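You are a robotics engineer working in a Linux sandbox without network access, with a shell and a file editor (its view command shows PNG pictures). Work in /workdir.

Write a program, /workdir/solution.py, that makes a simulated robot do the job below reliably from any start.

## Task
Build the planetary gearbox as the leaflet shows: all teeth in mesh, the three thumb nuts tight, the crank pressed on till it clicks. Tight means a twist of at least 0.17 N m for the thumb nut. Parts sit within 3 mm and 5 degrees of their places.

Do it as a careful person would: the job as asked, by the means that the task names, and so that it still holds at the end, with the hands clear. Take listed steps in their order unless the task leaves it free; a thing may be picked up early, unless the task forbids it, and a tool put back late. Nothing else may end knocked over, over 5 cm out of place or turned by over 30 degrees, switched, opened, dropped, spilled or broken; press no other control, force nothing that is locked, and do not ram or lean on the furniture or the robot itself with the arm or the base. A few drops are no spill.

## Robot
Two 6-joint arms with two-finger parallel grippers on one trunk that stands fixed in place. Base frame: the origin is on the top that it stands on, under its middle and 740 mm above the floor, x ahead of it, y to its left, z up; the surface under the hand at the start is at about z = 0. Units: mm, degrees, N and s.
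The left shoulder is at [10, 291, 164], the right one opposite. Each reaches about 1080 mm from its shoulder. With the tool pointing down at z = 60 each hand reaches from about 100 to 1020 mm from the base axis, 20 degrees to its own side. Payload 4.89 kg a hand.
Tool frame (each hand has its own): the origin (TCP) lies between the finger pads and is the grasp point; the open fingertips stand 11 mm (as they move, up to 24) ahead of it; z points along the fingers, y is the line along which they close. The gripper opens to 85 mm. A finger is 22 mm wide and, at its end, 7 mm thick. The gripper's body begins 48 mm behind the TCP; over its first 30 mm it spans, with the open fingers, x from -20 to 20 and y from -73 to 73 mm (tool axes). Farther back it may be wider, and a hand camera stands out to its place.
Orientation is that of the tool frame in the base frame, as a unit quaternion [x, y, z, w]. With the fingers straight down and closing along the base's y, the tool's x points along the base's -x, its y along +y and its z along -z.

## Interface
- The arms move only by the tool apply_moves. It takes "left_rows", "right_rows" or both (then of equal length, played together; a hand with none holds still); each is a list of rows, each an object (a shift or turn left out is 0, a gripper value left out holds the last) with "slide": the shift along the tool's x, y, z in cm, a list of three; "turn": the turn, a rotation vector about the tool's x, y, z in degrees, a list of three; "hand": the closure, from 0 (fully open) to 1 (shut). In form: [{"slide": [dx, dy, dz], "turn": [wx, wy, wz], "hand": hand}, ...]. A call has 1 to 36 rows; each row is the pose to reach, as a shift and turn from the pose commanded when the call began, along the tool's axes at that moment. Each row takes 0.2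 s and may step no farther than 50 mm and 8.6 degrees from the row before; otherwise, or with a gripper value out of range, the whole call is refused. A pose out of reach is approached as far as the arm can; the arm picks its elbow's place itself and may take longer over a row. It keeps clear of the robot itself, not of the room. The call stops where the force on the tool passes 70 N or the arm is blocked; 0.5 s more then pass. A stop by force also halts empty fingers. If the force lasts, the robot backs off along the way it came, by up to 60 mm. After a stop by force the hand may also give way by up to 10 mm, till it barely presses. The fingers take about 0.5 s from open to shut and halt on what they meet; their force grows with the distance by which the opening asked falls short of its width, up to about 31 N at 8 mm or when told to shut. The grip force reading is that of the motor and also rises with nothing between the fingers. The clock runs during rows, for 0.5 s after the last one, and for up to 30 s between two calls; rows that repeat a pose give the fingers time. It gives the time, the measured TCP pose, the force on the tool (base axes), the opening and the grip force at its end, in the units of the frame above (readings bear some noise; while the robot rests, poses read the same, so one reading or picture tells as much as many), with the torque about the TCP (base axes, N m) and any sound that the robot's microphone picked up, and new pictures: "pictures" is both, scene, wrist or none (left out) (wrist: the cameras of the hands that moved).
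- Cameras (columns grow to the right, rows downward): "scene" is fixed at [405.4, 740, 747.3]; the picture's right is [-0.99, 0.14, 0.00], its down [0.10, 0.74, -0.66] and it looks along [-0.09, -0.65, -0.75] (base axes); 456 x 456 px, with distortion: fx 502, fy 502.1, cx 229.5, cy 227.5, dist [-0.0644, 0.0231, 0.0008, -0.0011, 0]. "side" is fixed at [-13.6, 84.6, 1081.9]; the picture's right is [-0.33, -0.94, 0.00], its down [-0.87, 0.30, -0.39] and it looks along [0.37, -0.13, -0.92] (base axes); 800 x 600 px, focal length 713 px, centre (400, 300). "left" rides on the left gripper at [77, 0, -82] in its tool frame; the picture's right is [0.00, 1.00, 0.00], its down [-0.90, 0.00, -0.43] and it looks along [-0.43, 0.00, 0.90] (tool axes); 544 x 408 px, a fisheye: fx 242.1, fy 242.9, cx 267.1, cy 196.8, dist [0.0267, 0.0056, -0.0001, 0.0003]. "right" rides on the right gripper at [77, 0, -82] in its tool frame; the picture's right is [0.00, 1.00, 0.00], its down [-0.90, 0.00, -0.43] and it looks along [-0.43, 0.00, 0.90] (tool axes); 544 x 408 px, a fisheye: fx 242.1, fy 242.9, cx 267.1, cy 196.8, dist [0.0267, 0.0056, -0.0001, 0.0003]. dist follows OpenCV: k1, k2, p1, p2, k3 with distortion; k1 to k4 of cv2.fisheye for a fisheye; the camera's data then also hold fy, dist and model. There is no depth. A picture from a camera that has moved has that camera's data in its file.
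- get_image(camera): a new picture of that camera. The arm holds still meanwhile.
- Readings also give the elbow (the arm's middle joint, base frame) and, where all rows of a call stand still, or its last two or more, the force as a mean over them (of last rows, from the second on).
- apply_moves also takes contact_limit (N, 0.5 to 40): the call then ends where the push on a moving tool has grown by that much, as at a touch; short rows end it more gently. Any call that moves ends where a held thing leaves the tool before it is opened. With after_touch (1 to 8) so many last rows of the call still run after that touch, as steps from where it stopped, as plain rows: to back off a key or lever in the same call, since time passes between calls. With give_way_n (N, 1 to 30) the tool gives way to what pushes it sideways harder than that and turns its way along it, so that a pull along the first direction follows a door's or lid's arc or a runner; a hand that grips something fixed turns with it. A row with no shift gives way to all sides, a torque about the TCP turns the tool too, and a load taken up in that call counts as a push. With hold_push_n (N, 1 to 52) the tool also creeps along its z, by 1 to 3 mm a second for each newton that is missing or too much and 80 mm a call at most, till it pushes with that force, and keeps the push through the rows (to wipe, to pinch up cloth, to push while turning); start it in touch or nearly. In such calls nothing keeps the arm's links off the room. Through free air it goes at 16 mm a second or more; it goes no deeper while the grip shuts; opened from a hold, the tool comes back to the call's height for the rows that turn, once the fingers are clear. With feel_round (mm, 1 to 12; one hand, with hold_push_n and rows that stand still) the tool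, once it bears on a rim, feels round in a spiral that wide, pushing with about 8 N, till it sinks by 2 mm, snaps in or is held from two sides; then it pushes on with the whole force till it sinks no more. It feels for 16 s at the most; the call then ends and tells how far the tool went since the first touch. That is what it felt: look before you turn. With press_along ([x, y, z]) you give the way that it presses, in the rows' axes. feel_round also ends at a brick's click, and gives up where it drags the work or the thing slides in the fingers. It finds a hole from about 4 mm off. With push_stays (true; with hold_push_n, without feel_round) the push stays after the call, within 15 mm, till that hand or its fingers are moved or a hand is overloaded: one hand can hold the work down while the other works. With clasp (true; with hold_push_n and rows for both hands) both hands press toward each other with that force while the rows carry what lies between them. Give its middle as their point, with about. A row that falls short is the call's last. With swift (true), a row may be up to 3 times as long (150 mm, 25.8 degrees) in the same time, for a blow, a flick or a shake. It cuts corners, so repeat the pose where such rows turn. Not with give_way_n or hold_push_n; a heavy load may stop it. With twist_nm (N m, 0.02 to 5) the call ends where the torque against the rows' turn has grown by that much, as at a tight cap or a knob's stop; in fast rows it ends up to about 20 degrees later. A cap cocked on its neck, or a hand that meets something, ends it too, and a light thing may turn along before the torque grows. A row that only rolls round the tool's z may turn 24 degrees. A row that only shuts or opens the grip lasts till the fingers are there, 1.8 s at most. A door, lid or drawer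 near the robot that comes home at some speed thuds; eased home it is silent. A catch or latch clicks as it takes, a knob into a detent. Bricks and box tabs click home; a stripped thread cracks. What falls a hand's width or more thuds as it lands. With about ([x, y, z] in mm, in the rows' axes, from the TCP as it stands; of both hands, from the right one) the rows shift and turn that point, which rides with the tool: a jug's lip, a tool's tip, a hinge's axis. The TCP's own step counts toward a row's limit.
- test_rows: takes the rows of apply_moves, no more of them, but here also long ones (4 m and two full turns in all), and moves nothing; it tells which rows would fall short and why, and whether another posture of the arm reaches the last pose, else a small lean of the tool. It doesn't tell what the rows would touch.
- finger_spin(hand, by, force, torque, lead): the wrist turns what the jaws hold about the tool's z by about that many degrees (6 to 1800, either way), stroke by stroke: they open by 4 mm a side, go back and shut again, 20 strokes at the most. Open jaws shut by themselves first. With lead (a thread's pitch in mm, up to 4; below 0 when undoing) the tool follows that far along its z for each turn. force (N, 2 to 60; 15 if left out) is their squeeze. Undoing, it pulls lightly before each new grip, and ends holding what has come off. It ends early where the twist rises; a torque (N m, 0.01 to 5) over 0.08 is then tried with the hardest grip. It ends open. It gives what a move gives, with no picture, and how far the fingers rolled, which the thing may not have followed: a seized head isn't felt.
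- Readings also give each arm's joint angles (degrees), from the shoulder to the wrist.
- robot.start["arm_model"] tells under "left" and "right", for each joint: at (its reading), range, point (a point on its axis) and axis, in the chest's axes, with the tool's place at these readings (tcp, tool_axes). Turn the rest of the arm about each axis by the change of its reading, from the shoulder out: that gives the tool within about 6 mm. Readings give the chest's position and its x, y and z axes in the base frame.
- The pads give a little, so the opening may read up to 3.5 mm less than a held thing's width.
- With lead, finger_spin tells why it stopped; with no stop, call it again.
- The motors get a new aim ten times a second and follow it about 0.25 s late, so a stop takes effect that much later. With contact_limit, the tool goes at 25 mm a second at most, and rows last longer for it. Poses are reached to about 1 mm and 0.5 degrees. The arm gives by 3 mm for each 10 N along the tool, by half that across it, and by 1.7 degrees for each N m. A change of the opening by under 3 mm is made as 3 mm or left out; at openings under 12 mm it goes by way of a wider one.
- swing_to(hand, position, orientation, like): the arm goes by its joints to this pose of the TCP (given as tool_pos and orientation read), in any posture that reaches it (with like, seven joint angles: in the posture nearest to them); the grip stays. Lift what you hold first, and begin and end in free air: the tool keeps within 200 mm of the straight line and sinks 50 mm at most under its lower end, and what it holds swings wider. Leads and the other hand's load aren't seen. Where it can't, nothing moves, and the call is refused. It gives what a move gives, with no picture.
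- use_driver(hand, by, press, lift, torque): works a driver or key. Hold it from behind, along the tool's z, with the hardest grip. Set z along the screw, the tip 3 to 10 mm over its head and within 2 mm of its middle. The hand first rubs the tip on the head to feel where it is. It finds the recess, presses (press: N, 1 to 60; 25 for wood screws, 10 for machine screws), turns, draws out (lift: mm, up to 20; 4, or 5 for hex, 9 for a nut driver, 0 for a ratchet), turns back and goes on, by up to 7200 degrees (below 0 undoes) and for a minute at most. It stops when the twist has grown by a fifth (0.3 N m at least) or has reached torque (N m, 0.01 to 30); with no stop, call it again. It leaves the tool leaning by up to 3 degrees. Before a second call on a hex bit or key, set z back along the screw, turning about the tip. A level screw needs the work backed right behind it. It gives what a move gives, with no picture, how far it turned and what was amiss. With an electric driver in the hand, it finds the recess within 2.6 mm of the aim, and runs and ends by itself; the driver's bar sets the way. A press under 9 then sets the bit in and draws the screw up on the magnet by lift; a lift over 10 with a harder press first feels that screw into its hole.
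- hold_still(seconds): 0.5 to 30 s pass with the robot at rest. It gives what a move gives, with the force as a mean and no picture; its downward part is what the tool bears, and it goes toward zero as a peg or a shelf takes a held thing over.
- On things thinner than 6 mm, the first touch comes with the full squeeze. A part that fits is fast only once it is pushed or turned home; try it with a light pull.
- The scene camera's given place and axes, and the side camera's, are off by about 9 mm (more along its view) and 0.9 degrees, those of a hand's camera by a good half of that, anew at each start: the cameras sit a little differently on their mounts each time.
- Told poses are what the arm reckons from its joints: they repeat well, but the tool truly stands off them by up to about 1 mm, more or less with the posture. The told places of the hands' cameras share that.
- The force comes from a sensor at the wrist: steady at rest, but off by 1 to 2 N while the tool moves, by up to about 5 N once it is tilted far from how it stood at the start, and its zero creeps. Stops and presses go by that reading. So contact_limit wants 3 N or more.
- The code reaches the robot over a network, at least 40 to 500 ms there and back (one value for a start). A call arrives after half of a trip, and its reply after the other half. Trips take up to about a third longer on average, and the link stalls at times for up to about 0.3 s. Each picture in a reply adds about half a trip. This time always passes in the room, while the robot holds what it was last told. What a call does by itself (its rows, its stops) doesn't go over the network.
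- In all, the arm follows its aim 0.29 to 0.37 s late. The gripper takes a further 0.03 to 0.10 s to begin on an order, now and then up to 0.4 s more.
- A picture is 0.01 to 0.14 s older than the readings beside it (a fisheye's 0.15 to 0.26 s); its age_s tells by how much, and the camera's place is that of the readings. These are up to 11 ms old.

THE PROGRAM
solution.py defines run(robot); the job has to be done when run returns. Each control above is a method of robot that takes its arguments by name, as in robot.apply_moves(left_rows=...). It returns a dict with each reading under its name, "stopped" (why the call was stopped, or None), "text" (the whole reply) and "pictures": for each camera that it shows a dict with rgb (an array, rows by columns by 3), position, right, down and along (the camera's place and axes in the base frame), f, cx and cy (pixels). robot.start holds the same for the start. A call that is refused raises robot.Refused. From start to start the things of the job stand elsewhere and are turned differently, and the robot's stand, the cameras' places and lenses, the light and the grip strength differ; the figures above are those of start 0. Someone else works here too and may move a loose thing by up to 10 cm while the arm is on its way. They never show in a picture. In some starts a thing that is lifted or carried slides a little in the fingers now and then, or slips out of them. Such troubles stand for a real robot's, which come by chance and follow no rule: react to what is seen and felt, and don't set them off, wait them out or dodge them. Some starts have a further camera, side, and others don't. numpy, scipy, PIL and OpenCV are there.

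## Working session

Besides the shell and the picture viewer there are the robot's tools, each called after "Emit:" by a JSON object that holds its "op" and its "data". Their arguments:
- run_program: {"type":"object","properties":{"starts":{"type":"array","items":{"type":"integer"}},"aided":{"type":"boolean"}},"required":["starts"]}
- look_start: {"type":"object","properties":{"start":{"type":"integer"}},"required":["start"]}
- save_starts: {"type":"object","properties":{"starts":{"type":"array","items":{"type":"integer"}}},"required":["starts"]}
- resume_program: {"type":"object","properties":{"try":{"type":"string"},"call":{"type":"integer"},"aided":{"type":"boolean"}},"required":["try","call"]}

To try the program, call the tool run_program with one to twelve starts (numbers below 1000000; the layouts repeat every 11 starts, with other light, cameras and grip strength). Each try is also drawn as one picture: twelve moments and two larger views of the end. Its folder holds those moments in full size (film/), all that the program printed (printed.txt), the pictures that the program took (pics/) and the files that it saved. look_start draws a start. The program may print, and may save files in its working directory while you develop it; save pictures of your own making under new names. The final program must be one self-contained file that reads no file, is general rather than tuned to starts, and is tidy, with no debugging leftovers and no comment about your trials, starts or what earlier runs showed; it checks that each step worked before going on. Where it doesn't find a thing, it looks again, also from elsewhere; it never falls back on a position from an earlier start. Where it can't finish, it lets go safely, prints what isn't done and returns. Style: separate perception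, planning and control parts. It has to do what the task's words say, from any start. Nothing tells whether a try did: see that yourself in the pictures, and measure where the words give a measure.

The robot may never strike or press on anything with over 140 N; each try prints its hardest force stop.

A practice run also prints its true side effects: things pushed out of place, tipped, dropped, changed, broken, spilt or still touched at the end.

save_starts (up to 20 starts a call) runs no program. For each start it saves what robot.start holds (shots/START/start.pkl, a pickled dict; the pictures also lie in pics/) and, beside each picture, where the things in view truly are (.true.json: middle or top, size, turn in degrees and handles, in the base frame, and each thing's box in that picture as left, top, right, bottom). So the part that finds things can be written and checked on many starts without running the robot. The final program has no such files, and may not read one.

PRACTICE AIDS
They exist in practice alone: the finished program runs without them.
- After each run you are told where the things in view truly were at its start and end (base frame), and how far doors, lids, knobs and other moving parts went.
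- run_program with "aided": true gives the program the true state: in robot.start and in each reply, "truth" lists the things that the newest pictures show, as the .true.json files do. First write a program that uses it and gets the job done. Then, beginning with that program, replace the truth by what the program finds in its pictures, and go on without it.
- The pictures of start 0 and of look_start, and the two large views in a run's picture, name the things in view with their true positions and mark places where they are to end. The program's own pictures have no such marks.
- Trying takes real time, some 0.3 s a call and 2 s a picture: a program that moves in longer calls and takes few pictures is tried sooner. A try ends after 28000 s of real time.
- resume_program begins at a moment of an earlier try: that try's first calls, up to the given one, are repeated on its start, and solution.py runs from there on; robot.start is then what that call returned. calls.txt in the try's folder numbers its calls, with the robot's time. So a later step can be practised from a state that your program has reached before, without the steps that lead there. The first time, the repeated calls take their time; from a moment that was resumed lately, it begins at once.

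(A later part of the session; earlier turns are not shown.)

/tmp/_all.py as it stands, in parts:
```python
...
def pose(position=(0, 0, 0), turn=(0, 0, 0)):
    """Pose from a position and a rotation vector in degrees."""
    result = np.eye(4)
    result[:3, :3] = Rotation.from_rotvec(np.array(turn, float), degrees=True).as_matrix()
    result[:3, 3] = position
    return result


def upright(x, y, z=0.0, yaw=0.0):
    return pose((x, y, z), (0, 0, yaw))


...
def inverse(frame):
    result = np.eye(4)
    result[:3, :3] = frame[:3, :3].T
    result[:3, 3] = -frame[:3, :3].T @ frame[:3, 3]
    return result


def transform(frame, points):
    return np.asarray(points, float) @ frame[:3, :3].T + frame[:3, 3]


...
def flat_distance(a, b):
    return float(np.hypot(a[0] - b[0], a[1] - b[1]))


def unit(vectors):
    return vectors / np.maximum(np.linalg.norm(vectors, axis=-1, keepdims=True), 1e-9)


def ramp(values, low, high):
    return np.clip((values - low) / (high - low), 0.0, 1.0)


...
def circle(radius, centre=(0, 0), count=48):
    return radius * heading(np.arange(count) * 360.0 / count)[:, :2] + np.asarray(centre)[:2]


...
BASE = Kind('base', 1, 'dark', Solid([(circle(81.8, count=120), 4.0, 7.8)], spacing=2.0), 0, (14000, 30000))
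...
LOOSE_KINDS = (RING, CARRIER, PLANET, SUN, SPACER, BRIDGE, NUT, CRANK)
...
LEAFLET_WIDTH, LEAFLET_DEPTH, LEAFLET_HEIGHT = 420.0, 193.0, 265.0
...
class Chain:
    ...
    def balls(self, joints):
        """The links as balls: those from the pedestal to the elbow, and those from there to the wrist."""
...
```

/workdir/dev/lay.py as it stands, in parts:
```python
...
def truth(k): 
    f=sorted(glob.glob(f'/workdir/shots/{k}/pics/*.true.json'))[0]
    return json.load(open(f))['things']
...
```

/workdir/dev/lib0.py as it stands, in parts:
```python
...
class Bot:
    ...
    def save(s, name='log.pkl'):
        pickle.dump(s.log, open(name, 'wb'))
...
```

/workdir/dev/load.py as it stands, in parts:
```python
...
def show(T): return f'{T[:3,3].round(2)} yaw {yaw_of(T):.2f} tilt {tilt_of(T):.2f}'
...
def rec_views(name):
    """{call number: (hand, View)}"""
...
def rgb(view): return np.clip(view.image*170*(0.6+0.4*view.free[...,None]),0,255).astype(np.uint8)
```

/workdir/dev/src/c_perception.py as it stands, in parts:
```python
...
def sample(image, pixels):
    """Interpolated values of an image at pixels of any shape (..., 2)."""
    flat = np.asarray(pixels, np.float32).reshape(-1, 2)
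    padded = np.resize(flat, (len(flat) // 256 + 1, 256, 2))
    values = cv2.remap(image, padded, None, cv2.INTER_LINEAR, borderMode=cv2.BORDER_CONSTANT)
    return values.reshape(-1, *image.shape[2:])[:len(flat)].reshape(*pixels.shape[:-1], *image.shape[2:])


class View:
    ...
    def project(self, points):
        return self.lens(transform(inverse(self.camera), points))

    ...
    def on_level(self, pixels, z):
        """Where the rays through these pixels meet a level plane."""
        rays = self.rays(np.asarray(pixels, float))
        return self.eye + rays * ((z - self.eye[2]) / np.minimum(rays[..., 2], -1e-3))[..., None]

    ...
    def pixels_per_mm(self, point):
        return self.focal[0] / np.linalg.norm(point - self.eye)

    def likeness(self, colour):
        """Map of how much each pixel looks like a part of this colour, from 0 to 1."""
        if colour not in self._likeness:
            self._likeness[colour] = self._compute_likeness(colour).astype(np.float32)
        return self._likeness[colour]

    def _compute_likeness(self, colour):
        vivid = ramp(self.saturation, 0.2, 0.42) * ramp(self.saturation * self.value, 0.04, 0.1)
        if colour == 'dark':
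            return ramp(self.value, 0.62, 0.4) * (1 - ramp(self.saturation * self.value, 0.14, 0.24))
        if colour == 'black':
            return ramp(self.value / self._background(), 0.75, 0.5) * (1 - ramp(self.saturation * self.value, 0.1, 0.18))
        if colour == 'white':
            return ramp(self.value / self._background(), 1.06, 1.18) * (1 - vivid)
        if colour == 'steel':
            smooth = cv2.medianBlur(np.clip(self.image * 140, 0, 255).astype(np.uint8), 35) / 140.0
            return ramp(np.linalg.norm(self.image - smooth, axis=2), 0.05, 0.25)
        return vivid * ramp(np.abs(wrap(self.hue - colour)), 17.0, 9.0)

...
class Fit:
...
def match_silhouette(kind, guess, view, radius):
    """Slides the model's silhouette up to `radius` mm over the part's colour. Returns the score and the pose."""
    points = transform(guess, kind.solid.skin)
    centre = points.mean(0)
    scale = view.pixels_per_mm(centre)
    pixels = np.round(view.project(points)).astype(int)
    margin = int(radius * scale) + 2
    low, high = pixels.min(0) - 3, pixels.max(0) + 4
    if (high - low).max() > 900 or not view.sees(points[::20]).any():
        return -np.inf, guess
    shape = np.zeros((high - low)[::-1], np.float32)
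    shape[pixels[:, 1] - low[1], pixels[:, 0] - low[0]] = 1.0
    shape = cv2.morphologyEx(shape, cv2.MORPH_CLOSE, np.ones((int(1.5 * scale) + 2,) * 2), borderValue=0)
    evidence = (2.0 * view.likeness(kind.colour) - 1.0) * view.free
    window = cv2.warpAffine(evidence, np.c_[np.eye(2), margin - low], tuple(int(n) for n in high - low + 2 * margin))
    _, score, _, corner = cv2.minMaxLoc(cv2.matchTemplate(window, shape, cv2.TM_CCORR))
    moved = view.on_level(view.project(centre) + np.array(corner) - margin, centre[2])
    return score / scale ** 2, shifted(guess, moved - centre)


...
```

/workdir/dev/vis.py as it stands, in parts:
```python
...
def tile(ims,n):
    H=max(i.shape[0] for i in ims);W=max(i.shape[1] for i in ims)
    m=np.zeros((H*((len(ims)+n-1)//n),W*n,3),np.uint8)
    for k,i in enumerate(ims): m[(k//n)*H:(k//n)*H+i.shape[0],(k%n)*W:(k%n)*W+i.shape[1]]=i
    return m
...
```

View /workdir/dev/v/a.png

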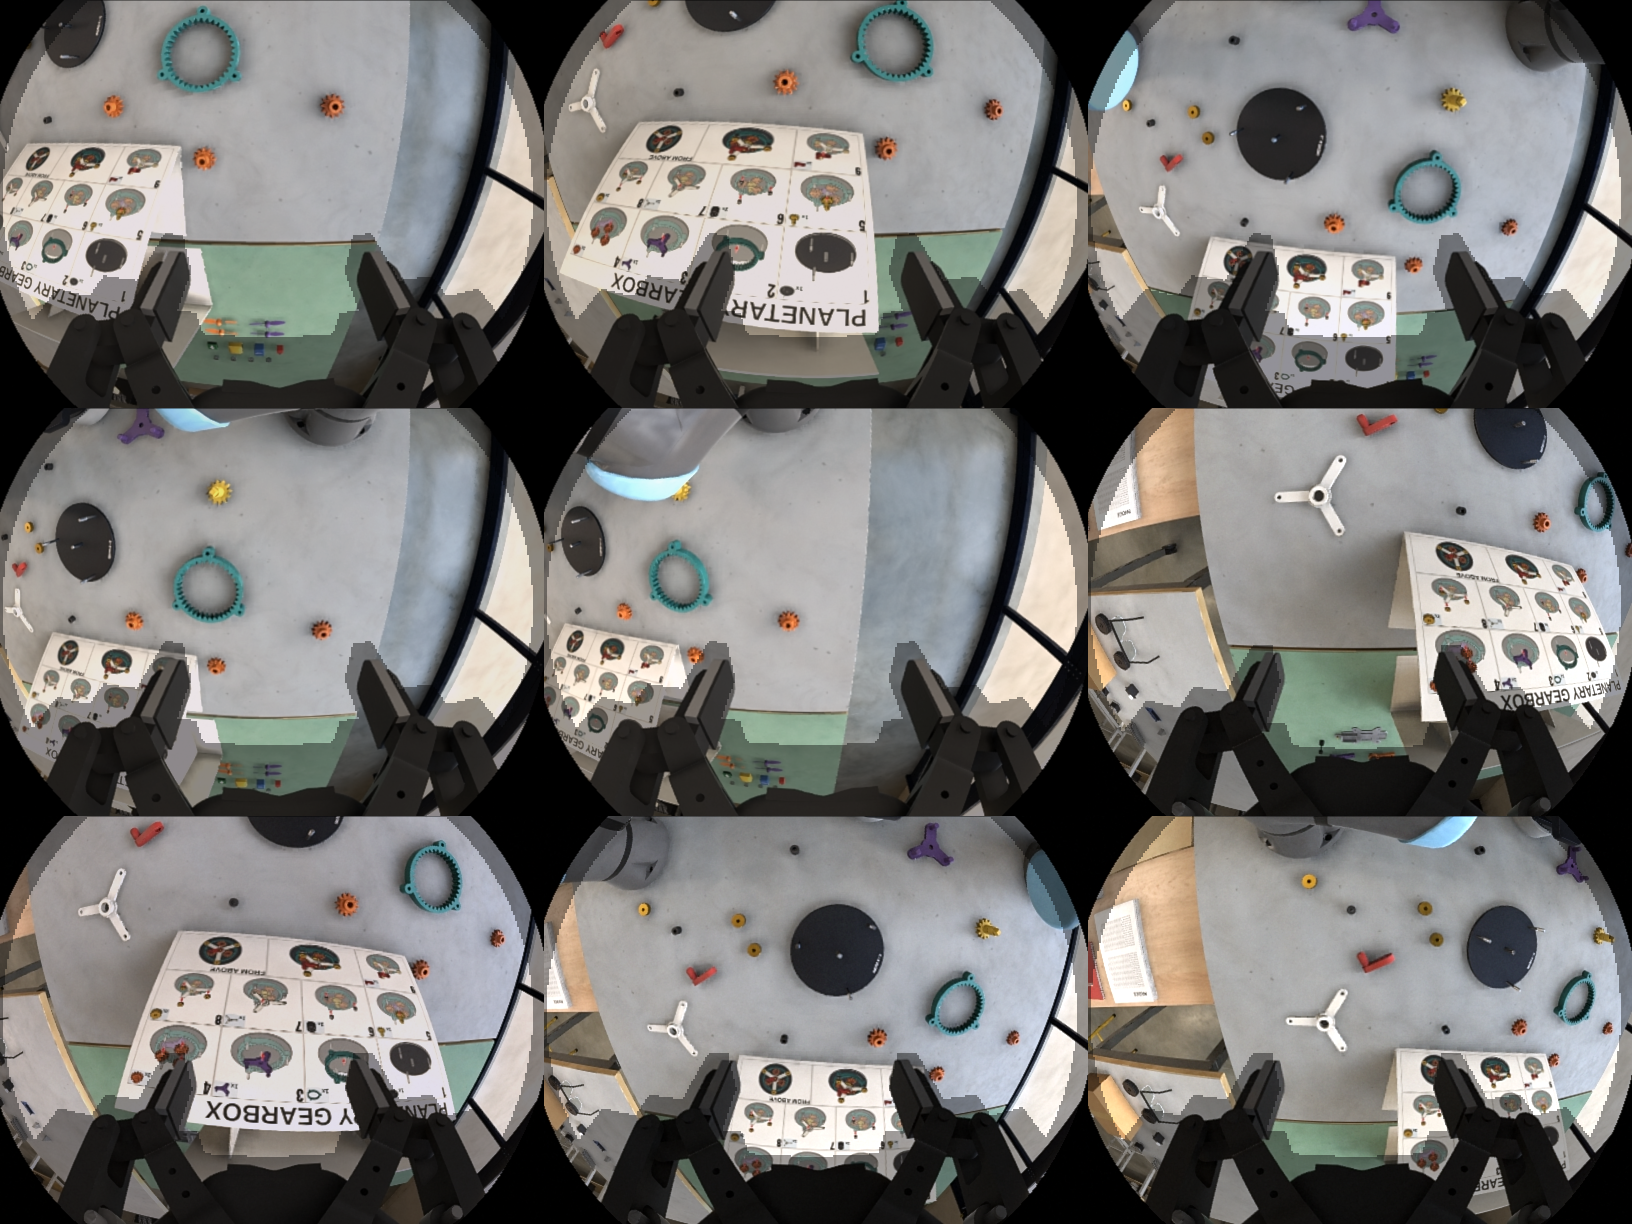

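```bash
cd /workdir; python - <<'E'
import re
p='dev/src/c_perception.py'; s=open(p).read()
s=s.replace('''        if colour == 'dark':
            return ramp(self.value, 0.62''','''        if colour == 'table':
            return ramp(self.saturation, 0.3, 0.2) * ramp(self.value, 0.4, 0.55)
        if colour == 'paper':
            return ramp(self.saturation, 0.3, 0.2) * ramp(self.value, 0.9, 1.4)
        if colour == 'dark':
            return ramp(self.value, 0.62''')
s=s.replace('''    evidence = (2.0 * view.likeness(kind.colour) - 1.0) * view.free
''','''    likeness = view.likeness(kind.colour)
    evidence = (likeness - (1.0 - likeness) * np.maximum(view.likeness('table'), 0.3)) * view.free
''')
s+='''

# ---- Searching the table -----------------------------------------------------------------------------

@dataclass
class Sighting:
    place: np.ndarray
    weight: float
    view: View


def in_sight(eye, point, balls):
    """Whether the line from the eye to the point passes clear of all the balls."""
    ray = np.asarray(point) - eye
    share = np.clip((balls[:, :3] - eye) @ ray / (ray @ ray), 0.0, 1.0)
    return bool(np.all(np.linalg.norm(eye + share[:, None] * ray - balls[:, :3], axis=1) > balls[:, 3]))


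def sightings(kind, view):
    """Patches of the part's colour and size that have bare table round them."""
    mask = ((view.likeness(kind.colour) > 0.5) & (view.free > 0)).astype(np.uint8)
    count, labels, stats, centres = cv2.connectedComponentsWithStats(cv2.morphologyEx(mask, cv2.MORPH_CLOSE, np.ones((3, 3))))
    for label in np.flatnonzero(stats[1:, cv2.CC_STAT_AREA] > 15) + 1:
        place = view.on_level(centres[label], kind.solid.skin[:, 2].mean())
        scale = view.pixels_per_mm(place)
        steepness = unit(view.eye - place)[2]
        area = stats[label, cv2.CC_STAT_AREA] / scale ** 2
        if steepness < 0.55 or not kind.area[0] * steepness < area < kind.area[1]:
            continue
        distance = cv2.distanceTransform((labels != label).astype(np.uint8), cv2.DIST_L2, 3)
        margin = (distance > 2.5) & (distance < 4.5 + 5.0 * scale)
        bare = (view.likeness('table') * view.free)[margin].mean()
        darkness = np.median(view.value[labels == label]) / max(np.median(view.value[margin]), 0.1)
        if bare > 0.6 and (kind.colour != 'black' or darkness < 0.6):
            weight = view.likeness(kind.colour)[labels == label].mean() * bare ** 2 * scale * steepness
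            yield Sighting(place, weight * min(1.0, area / (1.5 * kind.area[0])), view)


def grouped(found, radius=30.0):
    """Sightings of the same place, with the best sighting and the best group first."""
    groups = []
    for sighting in sorted(found, key=lambda sighting: -sighting.weight):
        group = next((group for group in groups if flat_distance(group[0].place, sighting.place) < radius), None)
        groups.append([sighting]) if group is None else group.append(sighting)
    return sorted(groups, key=lambda group: -sum(sighting.weight for sighting in group))


def leaflet_points(across, up):
    """Points on the leaflet's face in its own frame; `up` runs from 0 at its lower edge to 1 at its top."""
    across, up = np.broadcast_arrays(across, up)
    return np.stack([up * LEAFLET_DEPTH, across, up * LEAFLET_HEIGHT], -1)


def locate_leaflet(views):
    """The pose at which the leaflet's lower and side edges best part paper from what is round it."""
    cell, ups = 4.0, np.array([0.0, 0.12, 0.24, 0.36, 0.48])
    xs, ys = np.arange(200.0, 1000.0, cell), np.arange(-700.0, 700.0, cell)
    maps = []
    for up in ups:
        points = np.stack(np.broadcast_arrays(xs[:, None], ys, up * LEAFLET_HEIGHT), -1)
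        total, weight = 0.0, 0.05
        for view in views:
            pixels = view.project(points)
            trust = sample(view.free, pixels) * (300.0 / np.linalg.norm(points - view.eye, axis=-1)) ** 3
            total, weight = total + trust * sample(view.likeness('paper'), pixels), weight + trust
        maps.append(total / weight)
    half = LEAFLET_WIDTH / 2
    edge = [(0, (0, y), (1, 0)) for y in np.linspace(-half + 10, half - 10, 12)]
    edge += [(k, (ups[k] * LEAFLET_DEPTH + 8, side * half), (0, -side)) for k in range(len(ups)) for side in (-1, 1)]

    def contrast(turn):
        total = 0.0
        for level, point, inward in edge:
            inner, outer = (transform(upright(0, 0, 0, turn), (*np.add(point, depth * np.array(inward)), 0))[:2] / cell
                            for depth in (5.0, -5.0))
            inside, outside = (np.roll(maps[level], -np.round(shift).astype(int), (0, 1)) for shift in (inner, outer))
            total = total + np.clip(inside - outside, -0.2, 0.3) + 0.1 * inside
        return total

    turns = np.arange(-25.0, 25.1, 1.0)
    scores = np.array([contrast(turn) for turn in turns])[:, :-40, 70:-70]
    turn, row, column = np.unravel_index(scores.argmax(), scores.shape)
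    return Fit(upright(xs[row], ys[column + 70], 0, turns[turn]), float(scores.max()) / (0.4 * len(edge)), len(edge))
'''
open(p,'w').write(s)
E
cat > /tmp/t2.py <<'E'
import sys; sys.path.insert(0,'/workdir/dev')
from load import *
from lay import truth
ims=[]
for k in range(11):
    V,M=rec_views(f'007_start{k}'); vs=[v for h,v in V.values()]
    t0=time.time(); f=locate_leaflet(vs); T={}
    for t in truth(k): T.setdefault(t['name'],[]).append(t)
    t=T['gearbox leaflet'][0]; P=upright(*t['centre'][:2],0,t['yaw']+90)@pose((-96.5,0,0))
    print(k,'leaf',show(inverse(P)@f.pose),round(f.support,2),round(time.time()-t0,1))
    if k in(0,4,6):
        v=vs[6]; im=rgb(v); u=np.linspace(0,1,40)
        for p in v.project(transform(P,np.vstack([leaflet_points(-210,u),leaflet_points(210,u),leaflet_points(420*u-210,0),leaflet_points(420*u-210,1)]))): cv2.circle(im,tuple(int(x) for x in p),1,(255,0,0),-1)
        ims.append(im)
    B=np.c_[transform(f.pose,leaflet_points(np.linspace(-205,205,28)[:,None],np.linspace(0.02,1,24)).reshape(-1,3)),np.full(28*24,12.)]
    out=[]
    for kind in (BASE,*LOOSE_KINDS):
        g=grouped([s for v in vs for s in sightings(kind,v) if in_sight(v.eye,s.place,B)])
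        tt=T['gearbox base' if kind is BASE else kind.name]
        out.append(kind.name[:8]+' '+' '.join(f"{sum(s.weight for s in x):.1f}"+('' if min(flat_distance(x[0].place,t['centre']) for t in tt)<25 else f"!{x[0].place[:2].round().astype(int).tolist()}") for x in g[:kind.count+2])+('' if len(g)>=kind.count else ' MISSING'))
    print('   ',' | '.join(out),round(time.time()-t0,1))
vis.save('a',vis.tile(ims,3))
E
python /tmp/t2.py
```

```text
0 leaf [0.73 6.7  0.  ] yaw -0.00 tilt 0.00 0.74 0.7
    base 2.0 0.1![61, 400] 0.1![296, -21] | ring gea 1.2 0.4 | planet c 1.5 | planet g 3.6 3.6 3.3 0.1![1008, 180] | sun gear 2.2 | spacer 2.1 1.8 1.7 1.7![391, -314] 0.3![738, -234] | bearing  2.8 0.1![848, 164] 0.1![287, 94] | thumb nu 3.5 3.3 1.7 0.2![735, -306] 0.1![718, -434] | crank 1.5 1.5
1 leaf [-1.5  2.   0. ] yaw 0.00 tilt 0.00 0.78 0.7
    base 2.0 0.2![67, 395] 0.1![489, -652] | ring gea 1.6 0.5![345, 289] | planet c 1.4 | planet g 3.3 2.3 1.7 0.1![1014, 273] | sun gear 1.1 0.2![458, 130] | spacer 2.4![399, -136] 2.0 1.7 1.7 0.5![480, 420] | bearing  3.2 0.4![419, 262] 0.3![440, 648] | thumb nu 3.3 2.9 2.0 0.3![735, -220] 0.2![735, -376] | crank 2.1 0.0![401, 555] 1.6
2 leaf [ 2.5 10.   0. ] yaw 1.00 tilt 0.00 0.81 0.7
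    base 2.3 0.1![61, 409] 0.1![472, -743] | ring gea 1.6 0.1![289, 206] | planet c 2.8 | planet g 3.5 1.8 1.1 0.2![974, 224] 0.1![1027, 222] | sun gear 2.1 0.1![441, 125] 0.1![156, 4] | spacer 3.6 3.3 2.4![322, -237] 1.7 0.2![383, 232] | bearing  3.0 0.2![287, 802] 0.1![191, 194] | thumb nu 3.3 1.9 1.2 0.3![677, -269] 0.2![660, -371] | crank 2.6 1.6
3 leaf [-1.5  4.   0. ] yaw 0.00 tilt 0.00 0.79 0.7
    base 2.2 0.3![348, -32] 0.1![67, 403] | ring gea 0.9 0.1![160, 147] | planet c 1.2 | planet g 3.6 3.5 3.2 0.1![1012, 177] | sun gear 1.8 0.2![727, -328] | spacer 3.2 2.5 2.1![373, -304] 2.0 0.4![323, 234] | bearing  2.8 0.2![857, 166] 0.2![213, 396] | thumb nu 1.9 1.3 0.9 0.2![731, -464] 0.1![731, -584] | crank 1.6 1.4
4 leaf [-2.73  1.81  0.  ] yaw -1.00 tilt 0.00 0.82 0.7
    base 1.8 0.1![66, 400] 0.1![479, -682] | ring gea 0.7 | planet c 1.2 | planet g 3.8 3.7 1.9 0.1![955, 228] 0.1![1006, 226] | sun gear 1.7 0.3![681, -327] 0.1![666, -398] | spacer 3.7 3.2 3.1 1.8![323, -355] 0.3![679, -382] | bearing  2.5 0.1![565, 661] | thumb nu 2.8 1.8 1.4 0.2![683, 481] 0.1![952, 261] | crank 3.1 1.6
5 leaf [-1.5 -2.   0. ] yaw -1.00 tilt 0.00 0.7 0.9
    base 3.3 0.1![65, 407] | ring gea 2.3 0.2![363, 298] | planet c 0.9 | planet g 3.3 2.5 1.6 0.1![1016, 283] | sun gear 3.4 0.2![161, -21] | spacer 2.0 2.0 1.7![388, -324] 1.3 0.2![734, 301] | bearing  2.7 0.2![184, 281] 0.2![441, 243] | thumb nu 2.3 2.1 2.1 0.2![733, -271] 0.2![733, -231] | crank 1.2 2.1
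6 leaf [0.48 5.74 0.  ] yaw -1.00 tilt 0.00 0.61 0.9
    base 2.2 0.1![304, 21] 0.1![73, 407] | ring gea 2.6 0.4![364, 191] 0.1![358, 154] | planet c 1.5 | planet g 3.4 2.4 1.7 0.1![1004, 174] | sun gear 1.6 | spacer 3.2 2.2![359, -365] 2.0 1.4 0.4![53, -24] | bearing  2.6 0.3![803, -216] 0.2![299, 666] | thumb nu 3.6 3.5 3.2 0.2![735, 273] 0.1![734, -417] | crank 1.8 2.0
7 leaf [ 4.5 -7.   0. ] yaw 0.00 tilt 0.00 0.7 0.8
    base 1.8 0.1![65, 407] | ring gea 3.0 0.1![383, 118] | planet c 1.7 | planet g 3.5 3.0 2.4 | sun gear 1.5 0.1![294, -409] | spacer 2.8 1.7 1.7 1.5![453, -424] 0.1![538, 213] | bearing  2.2 0.2![168, 487] 0.2![268, 669] | thumb nu 3.7 3.0 2.1 0.3![211, 252] 0.2![740, -616] | crank 1.3 1.7
8 leaf [ 3.57 -4.62  0.  ] yaw -2.00 tilt 0.00 0.61 0.8
    base 1.6 0.1![67, 402] 0.1![662, 673] | ring gea 2.6 | planet c 1.1 | planet g 3.6 2.3 1.9 0.1![1023, 275] | sun gear 1.7 0.2![733, -287] 0.2![736, -348] | spacer 3.6 3.1 1.7 1.3![173, -146] 0.1![212, 478] | bearing  1.6 0.1![708, 501] 0.0![711, 287] | thumb nu 3.2 2.9 2.8 0.2![284, 331] 0.1![744, 339] | crank 3.5 1.8
9 leaf [4.45 8.01 0.  ] yaw 0.00 tilt 0.00 0.76 0.8
    base 2.2 0.1![64, 414] 0.1![300, -24] | ring gea 2.8 0.1![405, 171] | planet c 0.8 | planet g 3.6 2.4 2.2 0.1![1018, 179] 0.0![595, -873] | sun gear 1.7 0.1![175, -396] | spacer 3.3 1.8![439, -390] 1.8 1.4 0.5![103, 470] | bearing  2.5 0.3![305, 796] 0.2![287, 694] | thumb nu 2.6 1.7 1.6 0.4![220, 256] 0.2![720, -329] | crank 2.8 0.0![469, 425] 1.8
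10 leaf [2.5 2.  0. ] yaw 0.00 tilt 0.00 0.73 0.7
    base 2.0 0.1![64, 417] | ring gea 1.1 0.1![227, 178] | planet c 1.8 | planet g 3.7 3.5 2.8 0.1![1022, 178] | sun gear 2.5 0.2![734, -347] 0.2![414, -359] | spacer 3.6 2.2![406, -245] 2.1 1.7 0.3![489, 379] | bearing  3.1 0.2![312, 788] 0.1![849, 164] | thumb nu 2.7 2.4 1.8 0.2![713, -402] 0.2![741, 376] | crank 0.7 1.8
```

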